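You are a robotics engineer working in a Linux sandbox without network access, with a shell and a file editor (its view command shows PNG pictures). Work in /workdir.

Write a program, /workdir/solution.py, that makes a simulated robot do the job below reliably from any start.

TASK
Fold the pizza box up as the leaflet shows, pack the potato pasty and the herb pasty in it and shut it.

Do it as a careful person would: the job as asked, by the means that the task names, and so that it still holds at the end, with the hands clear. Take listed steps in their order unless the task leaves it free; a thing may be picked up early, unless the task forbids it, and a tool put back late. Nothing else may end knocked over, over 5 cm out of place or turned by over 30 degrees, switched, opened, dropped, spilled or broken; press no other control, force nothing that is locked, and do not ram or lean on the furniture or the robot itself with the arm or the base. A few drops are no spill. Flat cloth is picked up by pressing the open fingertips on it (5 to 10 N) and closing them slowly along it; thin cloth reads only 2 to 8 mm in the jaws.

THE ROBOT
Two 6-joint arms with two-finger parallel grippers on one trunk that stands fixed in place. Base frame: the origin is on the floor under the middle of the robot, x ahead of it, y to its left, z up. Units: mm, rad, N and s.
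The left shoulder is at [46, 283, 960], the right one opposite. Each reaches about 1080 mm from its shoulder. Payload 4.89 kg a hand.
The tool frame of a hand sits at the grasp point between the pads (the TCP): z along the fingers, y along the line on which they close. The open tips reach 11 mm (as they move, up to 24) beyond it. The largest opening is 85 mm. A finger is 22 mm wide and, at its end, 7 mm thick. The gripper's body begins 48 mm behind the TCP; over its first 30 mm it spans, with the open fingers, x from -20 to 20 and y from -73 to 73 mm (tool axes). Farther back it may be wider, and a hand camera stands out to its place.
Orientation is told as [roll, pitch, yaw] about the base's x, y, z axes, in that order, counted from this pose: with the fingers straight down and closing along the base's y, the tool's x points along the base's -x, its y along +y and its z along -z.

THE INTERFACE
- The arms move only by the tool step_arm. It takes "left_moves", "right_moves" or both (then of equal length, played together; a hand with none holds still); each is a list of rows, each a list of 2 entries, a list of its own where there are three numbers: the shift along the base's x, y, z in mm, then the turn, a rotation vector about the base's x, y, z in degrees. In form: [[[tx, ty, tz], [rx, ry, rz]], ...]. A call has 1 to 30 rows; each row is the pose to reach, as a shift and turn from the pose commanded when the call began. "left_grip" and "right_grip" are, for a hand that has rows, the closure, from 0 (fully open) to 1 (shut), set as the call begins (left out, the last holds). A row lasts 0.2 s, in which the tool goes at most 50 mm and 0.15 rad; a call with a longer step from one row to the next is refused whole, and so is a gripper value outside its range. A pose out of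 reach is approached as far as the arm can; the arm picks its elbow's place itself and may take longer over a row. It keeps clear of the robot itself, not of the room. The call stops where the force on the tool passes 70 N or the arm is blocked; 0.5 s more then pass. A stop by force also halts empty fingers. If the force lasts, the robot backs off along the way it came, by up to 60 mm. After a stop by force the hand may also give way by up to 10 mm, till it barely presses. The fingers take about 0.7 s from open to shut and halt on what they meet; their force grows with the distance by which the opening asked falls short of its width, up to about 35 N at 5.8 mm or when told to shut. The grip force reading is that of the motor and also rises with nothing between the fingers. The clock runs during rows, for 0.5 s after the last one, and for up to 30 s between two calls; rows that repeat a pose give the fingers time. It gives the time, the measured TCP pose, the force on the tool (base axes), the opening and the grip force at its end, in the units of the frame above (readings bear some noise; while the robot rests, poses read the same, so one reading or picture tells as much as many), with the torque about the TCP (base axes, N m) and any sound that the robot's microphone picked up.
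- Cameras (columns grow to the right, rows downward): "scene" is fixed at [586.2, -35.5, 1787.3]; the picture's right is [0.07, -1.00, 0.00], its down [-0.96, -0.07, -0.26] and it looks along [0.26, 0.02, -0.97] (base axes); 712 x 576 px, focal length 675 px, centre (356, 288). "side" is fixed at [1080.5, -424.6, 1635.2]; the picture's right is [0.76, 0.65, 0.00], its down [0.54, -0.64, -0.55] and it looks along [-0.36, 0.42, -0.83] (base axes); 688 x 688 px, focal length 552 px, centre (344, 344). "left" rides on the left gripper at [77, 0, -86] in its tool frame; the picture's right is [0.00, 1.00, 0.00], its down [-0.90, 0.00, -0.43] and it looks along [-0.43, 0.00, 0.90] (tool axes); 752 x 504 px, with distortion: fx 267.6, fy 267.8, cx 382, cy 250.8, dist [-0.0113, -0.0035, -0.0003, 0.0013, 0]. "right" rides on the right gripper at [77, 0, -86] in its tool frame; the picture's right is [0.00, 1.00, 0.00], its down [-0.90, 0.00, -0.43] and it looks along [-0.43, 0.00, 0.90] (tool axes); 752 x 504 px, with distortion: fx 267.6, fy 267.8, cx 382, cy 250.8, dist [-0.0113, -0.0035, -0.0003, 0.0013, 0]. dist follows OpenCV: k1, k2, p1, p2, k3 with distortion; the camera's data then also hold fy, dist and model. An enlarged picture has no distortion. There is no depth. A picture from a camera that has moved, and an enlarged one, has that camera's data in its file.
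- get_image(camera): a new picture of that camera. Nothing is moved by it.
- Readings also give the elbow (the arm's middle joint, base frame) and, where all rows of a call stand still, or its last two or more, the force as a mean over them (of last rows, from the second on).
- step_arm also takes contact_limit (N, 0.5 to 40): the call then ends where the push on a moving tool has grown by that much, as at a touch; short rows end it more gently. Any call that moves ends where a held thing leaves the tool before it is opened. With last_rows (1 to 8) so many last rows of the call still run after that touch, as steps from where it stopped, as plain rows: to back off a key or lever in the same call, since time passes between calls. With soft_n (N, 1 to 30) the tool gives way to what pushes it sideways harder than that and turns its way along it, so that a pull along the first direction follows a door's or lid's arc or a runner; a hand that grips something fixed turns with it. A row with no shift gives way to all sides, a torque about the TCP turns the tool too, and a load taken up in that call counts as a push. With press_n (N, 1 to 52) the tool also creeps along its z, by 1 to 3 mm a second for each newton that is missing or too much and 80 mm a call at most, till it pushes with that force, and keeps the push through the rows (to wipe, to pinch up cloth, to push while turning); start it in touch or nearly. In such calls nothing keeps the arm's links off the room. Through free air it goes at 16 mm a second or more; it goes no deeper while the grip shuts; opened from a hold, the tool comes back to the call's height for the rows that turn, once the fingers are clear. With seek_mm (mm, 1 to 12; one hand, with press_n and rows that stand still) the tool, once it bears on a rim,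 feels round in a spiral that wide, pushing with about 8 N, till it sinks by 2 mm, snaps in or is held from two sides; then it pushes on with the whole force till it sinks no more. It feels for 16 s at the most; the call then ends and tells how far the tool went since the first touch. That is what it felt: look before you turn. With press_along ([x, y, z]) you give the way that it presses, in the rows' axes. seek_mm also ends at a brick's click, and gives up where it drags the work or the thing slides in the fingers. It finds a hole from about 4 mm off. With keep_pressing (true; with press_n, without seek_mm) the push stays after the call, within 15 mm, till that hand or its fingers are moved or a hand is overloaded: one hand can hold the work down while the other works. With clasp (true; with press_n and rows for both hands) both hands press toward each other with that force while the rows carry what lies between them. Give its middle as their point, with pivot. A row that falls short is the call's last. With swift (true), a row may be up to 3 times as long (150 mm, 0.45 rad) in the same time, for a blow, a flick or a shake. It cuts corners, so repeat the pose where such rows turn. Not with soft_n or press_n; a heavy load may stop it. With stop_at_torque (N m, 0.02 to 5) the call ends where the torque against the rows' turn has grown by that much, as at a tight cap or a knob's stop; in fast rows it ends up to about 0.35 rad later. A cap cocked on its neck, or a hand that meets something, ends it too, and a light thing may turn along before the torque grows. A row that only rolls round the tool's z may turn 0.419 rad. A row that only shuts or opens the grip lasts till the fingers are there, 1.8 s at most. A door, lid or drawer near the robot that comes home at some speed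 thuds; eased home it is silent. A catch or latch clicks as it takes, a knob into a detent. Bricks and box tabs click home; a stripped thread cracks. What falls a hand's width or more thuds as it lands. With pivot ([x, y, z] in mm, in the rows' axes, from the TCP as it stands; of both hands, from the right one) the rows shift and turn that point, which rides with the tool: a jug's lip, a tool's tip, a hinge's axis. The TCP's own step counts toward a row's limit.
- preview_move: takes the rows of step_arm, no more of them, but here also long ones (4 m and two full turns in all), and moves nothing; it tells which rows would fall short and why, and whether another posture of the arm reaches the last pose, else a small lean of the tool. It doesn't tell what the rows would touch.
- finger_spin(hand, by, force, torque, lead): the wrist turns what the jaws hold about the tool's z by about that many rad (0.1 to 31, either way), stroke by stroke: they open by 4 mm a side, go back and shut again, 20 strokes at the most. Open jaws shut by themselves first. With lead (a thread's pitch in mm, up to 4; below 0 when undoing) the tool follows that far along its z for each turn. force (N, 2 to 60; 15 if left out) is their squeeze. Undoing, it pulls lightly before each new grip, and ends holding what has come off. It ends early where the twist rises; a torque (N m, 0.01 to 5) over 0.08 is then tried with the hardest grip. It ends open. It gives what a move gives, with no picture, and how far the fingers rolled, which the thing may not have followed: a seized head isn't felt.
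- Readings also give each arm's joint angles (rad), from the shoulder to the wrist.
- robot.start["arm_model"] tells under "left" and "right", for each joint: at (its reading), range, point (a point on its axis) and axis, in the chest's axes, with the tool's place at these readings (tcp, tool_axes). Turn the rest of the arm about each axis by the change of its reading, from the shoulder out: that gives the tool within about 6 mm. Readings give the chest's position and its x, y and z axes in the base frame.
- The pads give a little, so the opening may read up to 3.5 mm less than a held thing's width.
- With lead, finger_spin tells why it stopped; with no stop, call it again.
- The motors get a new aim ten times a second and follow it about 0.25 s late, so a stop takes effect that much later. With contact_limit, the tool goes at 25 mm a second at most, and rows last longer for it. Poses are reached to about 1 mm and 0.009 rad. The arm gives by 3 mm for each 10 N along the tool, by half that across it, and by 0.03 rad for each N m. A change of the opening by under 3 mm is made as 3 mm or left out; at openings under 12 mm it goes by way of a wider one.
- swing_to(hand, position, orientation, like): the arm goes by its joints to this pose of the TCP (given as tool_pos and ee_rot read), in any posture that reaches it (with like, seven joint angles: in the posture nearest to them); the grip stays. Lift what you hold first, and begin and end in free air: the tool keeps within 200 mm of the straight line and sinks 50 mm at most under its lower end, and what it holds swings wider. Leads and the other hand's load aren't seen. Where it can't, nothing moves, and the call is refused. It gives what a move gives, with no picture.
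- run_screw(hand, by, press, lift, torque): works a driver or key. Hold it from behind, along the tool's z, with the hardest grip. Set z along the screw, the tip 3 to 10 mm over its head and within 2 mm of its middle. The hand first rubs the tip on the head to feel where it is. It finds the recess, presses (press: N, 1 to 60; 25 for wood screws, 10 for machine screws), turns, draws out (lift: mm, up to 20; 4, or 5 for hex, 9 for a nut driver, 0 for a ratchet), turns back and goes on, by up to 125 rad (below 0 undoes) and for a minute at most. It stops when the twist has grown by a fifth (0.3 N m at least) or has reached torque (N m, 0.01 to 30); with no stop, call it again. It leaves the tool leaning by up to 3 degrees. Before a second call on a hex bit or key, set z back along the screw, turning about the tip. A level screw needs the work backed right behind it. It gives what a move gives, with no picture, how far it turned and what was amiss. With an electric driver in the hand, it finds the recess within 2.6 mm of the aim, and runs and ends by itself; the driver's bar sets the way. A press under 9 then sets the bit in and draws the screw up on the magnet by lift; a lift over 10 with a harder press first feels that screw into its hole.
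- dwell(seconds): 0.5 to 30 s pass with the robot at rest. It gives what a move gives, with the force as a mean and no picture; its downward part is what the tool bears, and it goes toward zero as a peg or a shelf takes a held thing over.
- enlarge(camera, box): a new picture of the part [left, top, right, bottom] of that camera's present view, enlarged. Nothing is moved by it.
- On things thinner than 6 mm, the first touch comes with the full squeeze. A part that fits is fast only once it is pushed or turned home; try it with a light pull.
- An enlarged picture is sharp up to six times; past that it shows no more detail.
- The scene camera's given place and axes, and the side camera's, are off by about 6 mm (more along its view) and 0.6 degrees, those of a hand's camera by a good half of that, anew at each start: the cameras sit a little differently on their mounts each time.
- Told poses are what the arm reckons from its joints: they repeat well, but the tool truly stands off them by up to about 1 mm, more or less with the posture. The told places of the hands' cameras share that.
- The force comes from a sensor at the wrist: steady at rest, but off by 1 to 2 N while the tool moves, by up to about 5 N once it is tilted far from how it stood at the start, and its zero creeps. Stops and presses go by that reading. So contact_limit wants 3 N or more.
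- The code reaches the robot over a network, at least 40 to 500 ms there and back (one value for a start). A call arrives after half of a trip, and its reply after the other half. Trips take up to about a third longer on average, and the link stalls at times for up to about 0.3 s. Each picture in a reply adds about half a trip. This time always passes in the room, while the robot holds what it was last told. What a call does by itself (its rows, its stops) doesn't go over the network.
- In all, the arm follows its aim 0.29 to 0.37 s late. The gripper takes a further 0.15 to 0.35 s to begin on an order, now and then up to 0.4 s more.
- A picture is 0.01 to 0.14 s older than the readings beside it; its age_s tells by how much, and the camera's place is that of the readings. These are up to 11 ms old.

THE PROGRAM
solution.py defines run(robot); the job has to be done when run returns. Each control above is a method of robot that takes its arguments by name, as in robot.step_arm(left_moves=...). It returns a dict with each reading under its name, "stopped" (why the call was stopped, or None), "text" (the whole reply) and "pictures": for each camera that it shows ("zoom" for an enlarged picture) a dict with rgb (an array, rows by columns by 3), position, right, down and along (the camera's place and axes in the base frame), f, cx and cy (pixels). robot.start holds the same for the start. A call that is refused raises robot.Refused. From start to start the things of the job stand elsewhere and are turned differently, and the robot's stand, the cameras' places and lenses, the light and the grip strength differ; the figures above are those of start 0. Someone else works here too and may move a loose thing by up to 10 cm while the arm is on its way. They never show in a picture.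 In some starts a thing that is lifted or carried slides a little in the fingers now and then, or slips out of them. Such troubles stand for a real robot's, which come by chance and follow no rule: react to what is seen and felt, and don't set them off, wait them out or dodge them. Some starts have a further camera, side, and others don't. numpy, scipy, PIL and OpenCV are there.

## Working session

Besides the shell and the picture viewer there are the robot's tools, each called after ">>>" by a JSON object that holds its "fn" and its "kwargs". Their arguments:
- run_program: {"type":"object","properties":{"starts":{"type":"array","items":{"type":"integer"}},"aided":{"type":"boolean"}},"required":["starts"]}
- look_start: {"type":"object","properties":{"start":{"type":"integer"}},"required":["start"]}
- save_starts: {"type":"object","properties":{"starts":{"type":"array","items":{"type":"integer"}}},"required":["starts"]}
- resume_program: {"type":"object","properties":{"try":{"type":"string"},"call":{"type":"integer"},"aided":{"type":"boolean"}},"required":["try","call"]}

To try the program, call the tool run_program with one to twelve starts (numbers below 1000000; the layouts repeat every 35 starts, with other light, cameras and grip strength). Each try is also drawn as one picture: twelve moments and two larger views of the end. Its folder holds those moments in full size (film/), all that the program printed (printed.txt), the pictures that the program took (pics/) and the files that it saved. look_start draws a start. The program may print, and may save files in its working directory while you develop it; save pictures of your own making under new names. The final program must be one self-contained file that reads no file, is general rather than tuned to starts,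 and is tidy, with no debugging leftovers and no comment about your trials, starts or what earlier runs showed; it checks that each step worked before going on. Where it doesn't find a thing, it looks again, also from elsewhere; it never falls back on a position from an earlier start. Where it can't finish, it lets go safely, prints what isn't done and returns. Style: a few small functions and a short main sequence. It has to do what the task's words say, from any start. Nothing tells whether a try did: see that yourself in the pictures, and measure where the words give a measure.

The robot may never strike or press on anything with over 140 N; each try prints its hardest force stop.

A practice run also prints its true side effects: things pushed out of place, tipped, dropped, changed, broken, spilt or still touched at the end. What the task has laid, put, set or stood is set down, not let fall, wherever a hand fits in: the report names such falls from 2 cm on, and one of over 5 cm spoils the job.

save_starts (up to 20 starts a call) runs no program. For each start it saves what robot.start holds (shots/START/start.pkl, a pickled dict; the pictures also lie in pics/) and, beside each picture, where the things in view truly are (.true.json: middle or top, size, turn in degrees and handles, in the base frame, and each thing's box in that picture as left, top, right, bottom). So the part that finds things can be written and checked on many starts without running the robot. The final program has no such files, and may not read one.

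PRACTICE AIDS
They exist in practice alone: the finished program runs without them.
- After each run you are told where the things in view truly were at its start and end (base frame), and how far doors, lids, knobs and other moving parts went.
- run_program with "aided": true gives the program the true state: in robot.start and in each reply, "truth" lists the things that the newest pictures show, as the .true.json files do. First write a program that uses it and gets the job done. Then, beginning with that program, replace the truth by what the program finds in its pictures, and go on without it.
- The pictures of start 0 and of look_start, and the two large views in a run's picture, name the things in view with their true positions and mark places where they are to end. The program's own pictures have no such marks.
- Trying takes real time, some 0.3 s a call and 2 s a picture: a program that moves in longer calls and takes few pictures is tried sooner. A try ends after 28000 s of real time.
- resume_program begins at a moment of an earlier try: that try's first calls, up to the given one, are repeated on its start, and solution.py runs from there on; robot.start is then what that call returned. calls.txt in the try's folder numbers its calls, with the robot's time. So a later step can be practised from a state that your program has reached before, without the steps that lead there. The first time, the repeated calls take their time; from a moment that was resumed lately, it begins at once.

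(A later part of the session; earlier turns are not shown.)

>>> {"fn": "run_program", "kwargs": {"starts": [0,7,10], "aided": true}}

```text
start 0: the program ran to its end; ended at 50 s after 44 calls; force stops 0; side effects: none; picture: runs/033_start0/film.png
truly, at the start (base frame, mm): pizza box middle [786.0, 38.0, 741.0], turned 4.0 degrees; potato pasty middle [869.0, -239.0, 763.0], turned -105.0 degrees; pizza box inside top [786.0, 40.0, 743.0], turned 4.0 degrees; herb pasty middle [963.0, -274.0, 763.0], turned -114.0 degrees; pizza box left lid wing middle [673.0, 251.0, 741.0], turned to 0.0 degrees (shut 90.0, open 0.0); pizza box left back ear middle [672.0, 140.0, 741.0], turned to 0.0 degrees (shut 90.0, open 0.0); pizza box lid middle [769.0, 255.0, 741.0], turned to 0.0 degrees (shut 90.0, open 0.0); pizza box back wall middle [778.0, 149.0, 741.0], turned to -0.0 degrees (shut 90.0, open 0.0); pizza box left side middle [680.0, 30.0, 741.0], turned to 0.0 degrees (shut 90.0, open 0.0); pizza box lid flap middle [762.0, 356.0, 741.0], turned to 0.0 degrees (shut 90.0, open 0.0); pizza box left front ear middle [689.0, -82.0, 741.0], turned to -0.0 degrees (shut 90.0, open 0.0); pizza box inner wall middle [799.0, -128.0, 741.0], turned to 0.0 degrees (shut 90.0, open 0.0); pizza box right lid wing middle [865.0, 265.0, 741.0], turned to 0.0 degrees (shut 90.0, open 0.0)
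truly, at the end (base frame, mm): pizza box middle [786.0, 38.0, 742.0], turned 4.0 degrees; potato pasty middle [825.0, -130.0, 754.0], turned -140.0 degrees; pizza box inside top [786.0, 40.0, 743.0], turned 4.0 degrees; herb pasty middle [963.0, -273.0, 763.0], turned -115.0 degrees; cooling board middle [916.0, -257.0, 746.0], turned -111.0 degrees; pizza box inner wall middle [799.0, -128.0, 741.0], turned to -0.0 degrees (shut 90.0, open 0.0); pizza box right front ear middle [901.0, -66.0, 742.0], turned to 0.0 degrees (shut 90.0, open 0.0); pizza box wall top middle [797.0, -101.0, 741.0], turned to 0.0 degrees (shut 90.0, open 0.0); pizza box front wall middle [795.0, -73.0, 742.0], turned to -0.0 degrees (shut 90.0, open 0.0); pizza box left lid wing middle [673.0, 251.0, 741.0], turned to -0.0 degrees (shut 90.0, open 0.0); pizza box left back ear middle [672.0, 140.0, 742.0], turned to 0.0 degrees (shut 90.0, open 0.0); pizza box right side middle [892.0, 46.0, 742.0], turned to 0.0 degrees (shut 90.0, open 0.0); pizza box left front ear middle [689.0, -82.0, 742.0], turned to -0.0 degrees (shut 90.0, open 0.0); pizza box lid middle [769.0, 255.0, 741.0], turned to 0.0 degrees (shut 90.0, open 0.0); pizza box back wall middle [778.0, 149.0, 742.0], turned to 0.0 degrees (shut 90.0, open 0.0); pizza box left side middle [680.0, 30.0, 742.0], turned to -0.0 degrees (shut 90.0, open 0.0)
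truly, parts that move: pizza box left lid wing turns from 90 (shut) to 0 (open) degrees: 0 at the start, 0 to 0 on the way, -0 at the end; pizza box left back ear turns from 90 (shut) to 0 (open) degrees: 0 at the start, 0 to 0 on the way, 0 at the end; pizza box lid turns from 90 (shut) to 0 (open) degrees: 0 at the start, 0 to 0 on the way, 0 at the end; pizza box back wall turns from 90 (shut) to 0 (open) degrees: -0 at the start, -0 to -0 on the way, 0 at the end; pizza box left side turns from 90 (shut) to 0 (open) degrees: 0 at the start, 0 to 0 on the way, -0 at the end; pizza box lid flap turns from 90 (shut) to 0 (open) degrees: 0 at the start, 0 to 0 on the way, 0 at the end; pizza box left front ear turns from 90 (shut) to 0 (open) degrees: -0 at the start, -0 to -0 on the way, -0 at the end; pizza box inner wall turns from 90 (shut) to 0 (open) degrees: 0 at the start, 0 to 0 on the way, -0 at the end
2s see  [ 876 -250] 75 s0.14 (p err [ 9 10  0] 0) [ 970 -282] 65 s0.10 (h err [ 4 10  0] -1)
4s see  [ 870 -244] 75 s0.17 (p err [5 2 0] 0) [ 962 -278] 65 s0.12 (h err [4 1 0] -1)
lean 0.0
9s felt: e=[ 0.4 -0.6  0. ] F=[ 0.5 -1.1  2.1] w=76.4   12.129945825397627
12s gripped: e=[0.2 0.5 0.6] F=[-0.8 -0.7  3.7] w=52.1   7.0
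14s lifted: e=[-0.1  0.2  0.3] F=[ 0.5 -0.8 -1.4] w=52.1 box [145 -62   1] 4  6.5 None
18s shaken: e=[-0.5  0.3 -0.2] F=[ 0.2 -1.  -0.2] w=52.1 box [145 -62   1] 4  6.6
23s down: e=[0. 0. 0.] F=[ 0.1 -0.9  0.5] w=49.1 box [145 -62   2] 4  [ 167.7 -169.4   36.6]
27s see  [ 832 -138] 40 s0.19 (p err [ 0 11 -9] 0) [ 970 -282] 65 s0.10 (h err [ 5 10  0] 0)
30s see  [ 830 -150] 45 s0.15 (p err [11 18 -9] 5) [ 962 -280] 65 s0.13 (h err [7 2 0] 0)
32s see  [ 830 -144] 40 s0.15 (p err [ 5 14 -9] 0) [ 962 -276] 65 s0.13 (h err [3 0 0] 0)
lean 0.0
36s felt: e=[-0.7 -2.6  0. ] F=[ 0.3 -0.7  1.6] w=76.0   12.629945825397627
39s gripped: e=[-1.1 -2.5  0.4] F=[-0.4 -0.7  1.7] w=49.1   5.9
41s lifted: e=[-1.1 -2.6 -0.3] F=[-0.7 -0.7 -0.8] w=49.1 box [145 -62   2] 4  6.0 None
45s shaken: e=[-1.5 -2.3 -0.2] F=[-0.1 -0.4 -0.3] w=49.1 box [145 -62   2] 4  5.7
48s down: e=[0. 0. 0.] F=[-0.5 -0.3  1.9] w=48.7 box [145 -62   2] 4  [ 319.5 -378.3   36.3]

start 7: the program ran to its end; ended at 95 s after 80 calls; force stops 0; side effects: none; picture: runs/033_start7/film.png
truly, at the start (base frame, mm): pizza box middle [785.0, 49.0, 741.0], turned -20.0 degrees; potato pasty middle [1017.0, -207.0, 763.0], turned 114.0 degrees; pizza box inside top [785.0, 51.0, 743.0], turned -20.0 degrees; herb pasty middle [923.0, -240.0, 763.0], turned 105.0 degrees; pizza box left back ear middle [724.0, 190.0, 741.0], turned to 0.0 degrees (shut 90.0, open 0.0); pizza box left side middle [685.0, 86.0, 741.0], turned to 0.0 degrees (shut 90.0, open 0.0); pizza box left lid wing middle [772.0, 289.0, 741.0], turned to 0.0 degrees (shut 90.0, open 0.0); pizza box back wall middle [824.0, 154.0, 741.0], turned to -0.0 degrees (shut 90.0, open 0.0); pizza box lid middle [861.0, 253.0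, 741.0], turned to 0.0 degrees (shut 90.0, open 0.0); pizza box left front ear middle [646.0, -19.0, 741.0], turned to -0.0 degrees (shut 90.0, open 0.0); pizza box right back ear middle [923.0, 116.0, 741.0], turned to 0.0 degrees (shut 90.0, open 0.0); pizza box front wall middle [746.0, -55.0, 741.0], turned to -0.0 degrees (shut 90.0, open 0.0); pizza box lid flap middle [896.0, 348.0, 741.0], turned to 0.0 degrees (shut 90.0, open 0.0); pizza box right side middle [884.0, 12.0, 741.0], turned to 0.0 degrees (shut 90.0, open 0.0); pizza box right lid wing middle [952.0, 222.0, 741.0], turned to 0.0 degrees (shut 90.0, open 0.0); pizza box wall top middle [736.0, -81.0, 741.0], turned to -0.0 degrees (shut 90.0, open 0.0)
truly, at the end (base frame, mm): pizza box middle [785.0, 49.0, 741.0], turned -20.0 degrees; potato pasty middle [935.0, -238.0, 763.0], turned 108.0 degrees; pizza box inside top [785.0, 51.0, 743.0], turned -20.0 degrees; herb pasty middle [752.0, 40.0, 754.0], turned 180.0 degrees; cooling board middle [969.0, -224.0, 746.0], turned 109.0 degrees; pizza box right front ear middle [845.0, -93.0, 741.0], turned to -0.0 degrees (shut 90.0, open 0.0); pizza box left back ear middle [724.0, 190.0, 742.0], turned to 0.0 degrees (shut 90.0, open 0.0); pizza box inner wall middle [726.0, -107.0, 742.0], turned to -0.0 degrees (shut 90.0, open 0.0); pizza box wall top middle [736.0, -81.0, 742.0], turned to -0.0 degrees (shut 90.0, open 0.0); pizza box right side middle [884.0, 12.0, 741.0], turned to -0.0 degrees (shut 90.0, open 0.0); pizza box left side middle [685.0, 86.0, 742.0], turned to 0.0 degrees (shut 90.0, open 0.0); pizza box front wall middle [746.0, -55.0, 741.0], turned to 0.0 degrees (shut 90.0, open 0.0); pizza box left lid wing middle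 [772.0, 289.0, 741.0], turned to 0.0 degrees (shut 90.0, open 0.0); pizza box back wall middle [824.0, 154.0, 741.0], turned to -0.0 degrees (shut 90.0, open 0.0); pizza box lid middle [861.0, 253.0, 741.0], turned to 0.0 degrees (shut 90.0, open 0.0); pizza box left front ear middle [646.0, -19.0, 742.0], turned to 0.0 degrees (shut 90.0, open 0.0)
truly, parts that move: pizza box left back ear turns from 90 (shut) to 0 (open) degrees: 0 at the start, 0 to 0 on the way, 0 at the end; pizza box left side turns from 90 (shut) to 0 (open) degrees: 0 at the start, 0 to 0 on the way, 0 at the end; pizza box left lid wing turns from 90 (shut) to 0 (open) degrees: 0 at the start, 0 to 0 on the way, 0 at the end; pizza box back wall turns from 90 (shut) to 0 (open) degrees: -0 at the start, -0 to -0 on the way, -0 at the end; pizza box lid turns from 90 (shut) to 0 (open) degrees: 0 at the start, 0 to 0 on the way, 0 at the end; pizza box left front ear turns from 90 (shut) to 0 (open) degrees: -0 at the start, -0 to -0 on the way, 0 at the end; pizza box right back ear turns from 90 (shut) to 0 (open) degrees: 0 at the start, 0 to 0 on the way, 0 at the end; pizza box front wall turns from 90 (shut) to 0 (open) degrees: -0 at the start, -0 to -0 on the way, 0 at the end
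3s see  [1006 -182] -65 s0.12 (p err [27 -1  0] 1) [ 912 -214] -70 s0.09 (h err [28  1  0] 5)
6s see  [1010 -202] -65 s0.15 (p err [7 4 0] 1) [ 920 -238] -75 s0.13 (h err [3 2 0] 0)
9s see  [1012 -206] -65 s0.15 (p err [3 4 0] 1) [ 920 -238] -75 s0.14 (h err [3 2 0] 0)
lean 0.0
14s felt: e=[-0.4  0.   0. ] F=[-0.3 -0.1  1.2] w=76.4   11.329945825397672
18s gripped: e=[-0.4  0.   0.3] F=[0.2 0.2 1. ] w=49.9   4.0
19s lifted: e=[-0.3 -0.3 -0.2] F=[-0.3  0.6 -1.3] w=49.7 box [165 -51   1] -20  3.9 None
24s shaken: e=[ 0.  -0.2 -0.2] F=[-0.3  0.2 -0.8] w=49.7 box [165 -51   1] -20  3.8
31s down: e=[0. 0. 0.] F=[-0.1 -0.1 -0.1] w=49.7 box [165 -51   2] -20  [129.6 -60.4  24.4]
36s see  [740  62] 0 s0.16 (h err [ 12 -22  -9] 0) [1006 -182] -65 s0.12 (p err [27 -1  0] 1)
41s see  [1008 -212] -60 s0.11 (p err [ 0 10  0] 6)
44s see  [1010 -200] -45 s0.11 (p err [10  0  0] 21)
48s see  [1010 -204] -65 s0.15 (p err [6 5 0] 1)
53s see  [1008 -214] -60 s0.11 (p err [-2 11  0] 6)
draw
69s see  [ 934 -236] -70 s0.17 (p err [3 2 0] 1)
72s see  [ 934 -236] -70 s0.17 (p err [3 2 0] 1)
lean 0.0
78s felt: e=[ 0.4 -0.1  0. ] F=[0.2 0.5 1.4] w=76.4   11.329945825397674
82s gripped: e=[0.4 0.  0.1] F=[-0.2 -0.2 -0.8] w=51.5   22.0
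83s lifted: e=[ 0.4 -0.1 -0.1] F=[-0.1  0.  -1. ] w=51.5 box [165 -51   1] -20  21.9 None
88s shaken: e=[0.5 0.  0.3] F=[-0.5  0.3 -1. ] w=51.5 box [165 -51   1] -20  21.2
91s down: e=[0. 0. 0.] F=[-0.3 -0.3  1.1] w=51.5 box [165 -51   1] -20  [ 314.4 -335.8   35.1]

start 10: the program ran to its end; ended at 91 s after 79 calls; force stops 0; side effects: none; picture: runs/033_start10/film.png
truly, at the start (base frame, mm): pizza box middle [793.0, 204.0, 741.0], turned 4.0 degrees; potato pasty middle [997.0, -175.0, 763.0], turned -118.0 degrees; pizza box inside top [793.0, 206.0, 743.0], turned 4.0 degrees; herb pasty middle [1081.0, -229.0, 763.0], turned -127.0 degrees; pizza box left side middle [687.0, 197.0, 741.0], turned to 0.0 degrees (shut 90.0, open 0.0); pizza box left back ear middle [680.0, 308.0, 741.0], turned to 0.0 degrees (shut 90.0, open 0.0); pizza box left front ear middle [695.0, 85.0, 741.0], turned to -0.0 degrees (shut 90.0, open 0.0); pizza box left lid wing middle [682.0, 418.0, 741.0], turned to 0.0 degrees (shut 90.0, open 0.0); pizza box back wall middle [786.0, 315.0, 741.0], turned to -0.0 degrees (shut 90.0, open 0.0); pizza box front wall middle [801.0, 93.0, 741.0], turned to -0.0 degrees (shut 90.0, open 0.0); pizza box lid middle [778.0, 421.0, 741.0], turned to 0.0 degrees (shut 90.0, open 0.0); pizza box wall top middle [803.0, 65.0, 741.0], turned to -0.0 degrees (shut 90.0, open 0.0); pizza box inner wall middle [805.0, 38.0, 741.0], turned to 0.0 degrees (shut 90.0, open 0.0); pizza box right side middle [899.0, 212.0, 741.0], turned to 0.0 degrees (shut 90.0, open 0.0); pizza box right back ear middle [891.0, 322.0, 741.0], turned to 0.0 degrees (shut 90.0, open 0.0); pizza box lid flap middle [772.0, 522.0,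 741.0], turned to 0.0 degrees (shut 90.0, open 0.0)
truly, at the end (base frame, mm): pizza box middle [793.0, 204.0, 742.0], turned 4.0 degrees; potato pasty middle [818.0, 40.0, 754.0], turned 177.0 degrees; pizza box inside top [793.0, 206.0, 743.0], turned 4.0 degrees; herb pasty middle [1040.0, -157.0, 763.0], turned -143.0 degrees; cooling board middle [1038.0, -200.0, 746.0], turned -123.0 degrees; pizza box left side middle [687.0, 197.0, 742.0], turned to -0.0 degrees (shut 90.0, open 0.0); pizza box left back ear middle [680.0, 308.0, 741.0], turned to 0.0 degrees (shut 90.0, open 0.0); pizza box right front ear middle [907.0, 99.0, 742.0], turned to 0.0 degrees (shut 90.0, open 0.0); pizza box left front ear middle [695.0, 85.0, 742.0], turned to -0.0 degrees (shut 90.0, open 0.0); pizza box inner wall middle [805.0, 38.0, 741.0], turned to 0.0 degrees (shut 90.0, open 0.0); pizza box left lid wing middle [682.0, 418.0, 741.0], turned to -0.0 degrees (shut 90.0, open 0.0); pizza box back wall middle [786.0, 315.0, 741.0], turned to 0.0 degrees (shut 90.0, open 0.0); pizza box wall top middle [803.0, 65.0, 741.0], turned to -0.0 degrees (shut 90.0, open 0.0); pizza box front wall middle [801.0, 93.0, 742.0], turned to -0.0 degrees (shut 90.0, open 0.0); pizza box lid middle [778.0, 421.0, 741.0], turned to 0.0 degrees (shut 90.0, open 0.0); pizza box leaflet middle [1140.0, 229.0, 873.0], turned -74.0 degrees
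truly, parts that move: pizza box left side turns from 90 (shut) to 0 (open) degrees: 0 at the start, 0 to 0 on the way, -0 at the end; pizza box left back ear turns from 90 (shut) to 0 (open) degrees: 0 at the start, 0 to 0 on the way, 0 at the end; pizza box left front ear turns from 90 (shut) to 0 (open) degrees: -0 at the start, -0 to -0 on the way, -0 at the end; pizza box left lid wing turns from 90 (shut) to 0 (open) degrees: 0 at the start, 0 to 0 on the way, -0 at the end; pizza box back wall turns from 90 (shut) to 0 (open) degrees: -0 at the start, -0 to -0 on the way, 0 at the end; pizza box front wall turns from 90 (shut) to 0 (open) degrees: -0 at the start, -0 to -0 on the way, -0 at the end; pizza box lid turns from 90 (shut) to 0 (open) degrees: 0 at the start, 0 to 0 on the way, 0 at the end; pizza box wall top turns from 90 (shut) to 0 (open) degrees: -0 at the start, -0 to -0 on the way, -0 at the end
2s see  [1002 -172] 65 s0.15 (p err [-5  3  0] 3) [1088 -222] 55 s0.10 (h err [-10   2   0] 2)
6s see  [ 996 -178] 65 s0.14 (p err [3 0 0] 3) [1084 -226] 50 s0.10 (h err [-4  0  0] -3)
lean 24.0
14s felt: e=[-0.2 -0.2  0. ] F=[ 0.5 -0.6  1.6] w=76.4   12.189553754644429
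18s gripped: e=[-0.  -0.7  0.1] F=[ 0.1  0.3 -0.7] w=51.7   7.4
19s lifted: e=[-0.1 -0.3 -0.3] F=[ 0.2 -0.1 -1.1] w=51.7 box [108 104   1] 4  7.4 None
24s shaken: e=[-0.7 -0.5 -0. ] F=[-0.4  0.  -1.1] w=51.7 box [108 104   1] 4  7.1
31s down: e=[0. 0. 0.] F=[-0.3  0.4  0.1] w=51.7 box [108 104   2] 4  [130.2 -60.1  28.8]
37s see  [820  40] 0 s0.19 (p err [-2  0 -9] 3) [1086 -222] 55 s0.10 (h err [-9  0  0] 2)
42s see  [1084 -218] 35 s0.09 (h err [-9 -7  0] -18)
46s see  [1084 -218] 35 s0.09 (h err [-9 -7  0] -18)
draw
62s see  [1036 -160] 40 s0.12 (h err [3 1 0] 2)
66s see  [846  16] -80 s0.14 (p err [-28 -23  -9] -77) [1036 -160] 40 s0.12 (h err [3 1 0] 2)
lean 35.0
73s felt: e=[-0.2 -0.4  0. ] F=[-0.3 -0.5  1.2] w=76.4   12.301315150898269
76s gripped: e=[-0.8 -0.1  0.2] F=[ 0.  -0.2  0. ] w=48.8   8.9
78s lifted: e=[-0.6 -0.2 -0.8] F=[ 0.1 -0.2 -1.8] w=48.8 box [108 104   2] 4  8.8 None
83s shaken: e=[-0.4 -0.2 -0.3] F=[-0.4  0.2 -1.4] w=48.8 box [108 104   2] 4  8.3
86s down: e=[0. 0. 0.] F=[ 0.1 -0.3  0.5] w=48.8 box [108 104   2] 4  [ 348.5 -262.4   38.2]
```

```bash
cd /workdir; ls; wc -l dev/*.py; nproc
```

```text
dev
dev_old1
dev_old2
geo.py
mk.sh
mont.py
outl.py
pics
runs
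shots
solution.py
start0
tc.py
top.py
tv.py
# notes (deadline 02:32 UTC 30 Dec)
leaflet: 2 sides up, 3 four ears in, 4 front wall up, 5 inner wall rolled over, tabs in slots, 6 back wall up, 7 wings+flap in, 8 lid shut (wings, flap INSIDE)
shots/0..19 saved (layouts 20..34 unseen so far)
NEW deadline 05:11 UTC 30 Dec
box frame: origin base centre, v toward lid (yaw0: +y), u = +x at yaw0. table z=740, card 3mm. hinges: sides u=+-81.4 (49 tall), ears v=+-83.1 (55 long), back wall v=86.6, lid v=135.7, flap v=298.5 (40), wings u=+-77 (38), front v=-86.7, top -135.7, inner -142.3 (len ~48)
pasties 109x52x22 on board (top z 752), 100 apart. box x 730..850,y -40..262,yaw -29..50. arms UR5e, axis1 at (60,+-420), tool-down reach ~920
  211 dev/core.py
   56 dev/dbg.py
   18 dev/e1.py
   17 dev/e2.py
   31 dev/e3.py
   21 dev/e4.py
  204 dev/fold.py
   62 dev/lib0.py
  102 dev/lid.py
   78 dev/mock.py
  146 dev/pack.py
   94 dev/place.py
   18 dev/sc.py
  170 dev/see.py
   31 dev/t1.py
    7 dev/t2.py
   12 dev/t3.py
   17 dev/t4.py
   12 dev/t5.py
   12 dev/t6.py
   21 dev/t7.py
   23 dev/t8.py
 1363 total
2
```

```bash
cd /workdir; cat dev/core.py
```

```text
import cv2
import numpy as np
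from scipy import ndimage, optimize
from scipy.spatial.transform import Rotation

# Gripper, in the tool frame (mm).
DOWN = np.diag([-1.0, 1.0, -1.0])
PAD_HALF_WIDTH, PAD_THICK, TIP_SHUT, FULL_OPEN = 11.0, 7.5, 24.2, 85.0
U, V, UP = np.eye(3)


class Trouble(Exception):
    """A step did not work."""


def cos_sin(degrees):
    return np.cos(np.radians(degrees)), np.sin(np.radians(degrees))


def turn(x=0.0, y=0.0, z=0.0):
    """Rotation matrix of a rotation vector in degrees."""
    return Rotation.from_rotvec([x, y, z], degrees=True).as_matrix()


def turn_between(a, b):
    return Rotation.from_matrix(b @ a.T).as_rotvec(degrees=True)


def attitude(lean_u=0.0, lean_v=0.0, spin=0.0):
    """Fingers down, spun about the vertical, then the wrist leant toward +u and +v."""
    return turn(-lean_v, lean_u) @ turn(z=spin) @ DOWN


def tip_depth(opening):
    """How far the fingertips reach beyond the TCP; the fingers swing on parallel links."""
    return TIP_SHUT - 57.0 + np.sqrt(57.2 ** 2 - (opening / 2 - 5.5) ** 2)


def tip_at(point, rot, toward=(0, 0, 0), opening=0.0):
    """TCP pose that puts the tips' middle, or their outermost edge `toward` a side, at point."""
    side = np.sign(np.round(rot.T @ np.asarray(toward, float), 2))
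    offset = [side[0] * PAD_HALF_WIDTH, side[1] * (opening / 2 + PAD_THICK), tip_depth(opening)]
    return np.asarray(point, float) - rot @ offset, rot


def shifted(pose, by):
    return pose[0] + by, pose[1]


def blend(a, b, share):
    return a[0] + share * (b[0] - a[0]), turn(*share * turn_between(a[1], b[1])) @ a[1]


class Frame:
    """A level frame on the table: origin in the base frame, yaw in degrees."""

    def __init__(self, origin=(0, 0, 0), yaw=0.0):
        self.origin, self.yaw, self.axes = np.array(origin, float), yaw, turn(z=yaw)

    def point(self, local):
        return self.origin + np.asarray(local, float) @ self.axes.T

    def local(self, point):
        return (np.asarray(point, float) - self.origin) @ self.axes

    def to_base(self, pose):
        return self.point(pose[0]), self.axes @ pose[1]

    def from_base(self, pose):
        return self.local(pose[0]), self.axes.T @ pose[1]


class Cell:
    """The robot, its latest readings and the frame in which the hands are told their poses."""

    def __init__(self, robot):
        self.robot, self.reading, self.frame = robot, robot.start, Frame()
        self.left, self.right = Hand(self, "left"), Hand(self, "right")
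        self.edge = None

    def wait(self, seconds):
        self.reading = self.robot.dwell(seconds=seconds)

    def picture(self, camera):
        return balanced(self.robot.get_image(camera=camera)["pictures"][camera])

    def move(self, paths, step=48.0, degrees=8.4, opening=None, **options):
        """Take each hand through its poses, all in step; returns why they were stopped, or None."""
        rows = {hand: [hand.aim] for hand in paths}
        for poses in zip(*paths.values()):
            legs = {hand: (rows[hand][-1], self.frame.to_base(pose)) for hand, pose in zip(paths, poses)}
            count = int(np.ceil(max(max(np.linalg.norm(b[0] - a[0]) / step, 1e-3,
                                        np.linalg.norm(turn_between(a[1], b[1])) / degrees)
                                    for a, b in legs.values())))
            for hand, leg in legs.items():
                rows[hand] += [blend(*leg, (k + 1) / count) for k in range(count)]
        for first in range(1, max(map(len, rows.values())), 30):
            for hand in paths:
                part, start = rows[hand][first:first + 30], hand.aim
                options[hand.name + "_moves"] = [[(p - start[0]).tolist(), turn_between(start[1], r).tolist()]
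                                                 for p, r in part]
                if opening is not None:
                    options[hand.name + "_grip"] = float(np.clip(1 - opening / FULL_OPEN, 0, 1))
                hand.aim = part[-1]
            self.reading = self.robot.step_arm(**options)
            if self.reading["stopped"]:
                for hand in paths:
                    hand.sync()
                if "contact_limit" not in options and "left the tool" not in self.reading["stopped"]:
                    raise Trouble(f"a move was cut short: {self.reading['stopped']}")
                return self.reading["stopped"]
            if not {"swift", "press_n"} & set(options) and any(hand.lag() > 25 for hand in paths):
                raise Trouble("a hand could not get to its place")
        return None

    def travel(self, paths, opening=None):
        """A quick move through free air; the hands have to arrive."""
        self.move(paths, step=70.0, degrees=16.0, opening=opening, swift=True)
        for again in (True, False):
            if any(hand.lag() > 3 for hand in paths):
                self.wait(0.5)
            astray = [hand for hand in paths if hand.lag() > 3]
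            for hand in astray:
                dbg('astray', hand, {k: v for k, v in self.reading.items() if k not in self.robot.start}, pic=False)
                hand.sync()
                if not again:
                    raise Trouble(f"the {hand.name} hand could not get to its place")
                hand.move(paths[hand][-1])


class Hand:
    def __init__(self, cell, name):
        self.cell, self.name = cell, name
        self.mount_error = np.zeros(6)
        self.sync()

    def read(self, key):
        return np.array(self.cell.reading[f"{self.name}_{key}"], float)

    def measured(self):
        return self.read("tool_pos"), Rotation.from_euler("xyz", self.read("ee_rot")).as_matrix() @ DOWN

    def sync(self):
        """Take the measured pose for the commanded one; right only in free air."""
        self.aim = self.measured()

    def lag(self):
        return np.linalg.norm(self.measured()[0] - self.aim[0])

    @property
    def pose(self):
        return self.cell.frame.from_base(self.measured())

    @property
    def target(self):
        return self.cell.frame.from_base(self.aim)

    @property
    def force(self):
        return self.read("wrist_force") @ self.cell.frame.axes

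    def picture(self):
        return remounted(self.cell.picture(self.name), self.mount_error)

    def reaches(self, pose):
        position, rot = self.cell.frame.to_base(pose)
        row = [(position - self.aim[0]).tolist(), turn_between(self.aim[1], rot).tolist()]
        return "short" not in self.cell.robot.preview_move(**{self.name + "_moves": [row]})["text"]

    def away(self, point):
        """Level vector from the shoulder to a point."""
        start = self.cell.robot.start
        shoulder = np.add(start["chest position"], start["arm_model"][self.name]["point"][0])
        return (point - self.cell.frame.local(shoulder)) * [1, 1, 0]

    def move(self, *poses, **options):
        return self.cell.move({self: poses}, **options)

    def travel(self, *poses, opening=None):
        self.cell.travel({self: poses}, opening)

    def shift(self, by, **options):
        return self.move(shifted(self.target, by), **options)

    def feel(self, by, what, limit=3.0, step=2.0):
        """Creep along `by` until the fingers touch something."""
        start = self.aim
        if not self.shift(by, contact_limit=limit, step=step):
            raise Trouble(f"the {self.name} hand did not find {what}")
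        way = self.cell.frame.axes @ by / np.linalg.norm(by)
        self.aim = shifted(start, way * ((self.aim[0] - start[0]) @ way))

    def press(self, newtons, what):
        """Feel down for something just below the fingers, press on it and keep pressing."""
        self.feel(-16 * UP, what, limit=4, step=3)
        self.move(*[shifted(self.target, [-2, 0, 0])] * 6, press_n=newtons, press_along=[0, 0, -1],
                  keep_pressing=True)

    def pin(self, rot, u, v, newtons=40.0):
        """Hold the box down by its floor."""
        self.travel(tip_at((u, v, 110), rot), opening=0)
        self.move(tip_at((u, v, 11), rot, -UP))
        self.press(newtons, "the box's floor")

    def rise(self, by=110.0):
        """Come straight up from where the hand stands."""
        self.sync()
        self.shift(by * UP, swift=True)
        self.sync()
```

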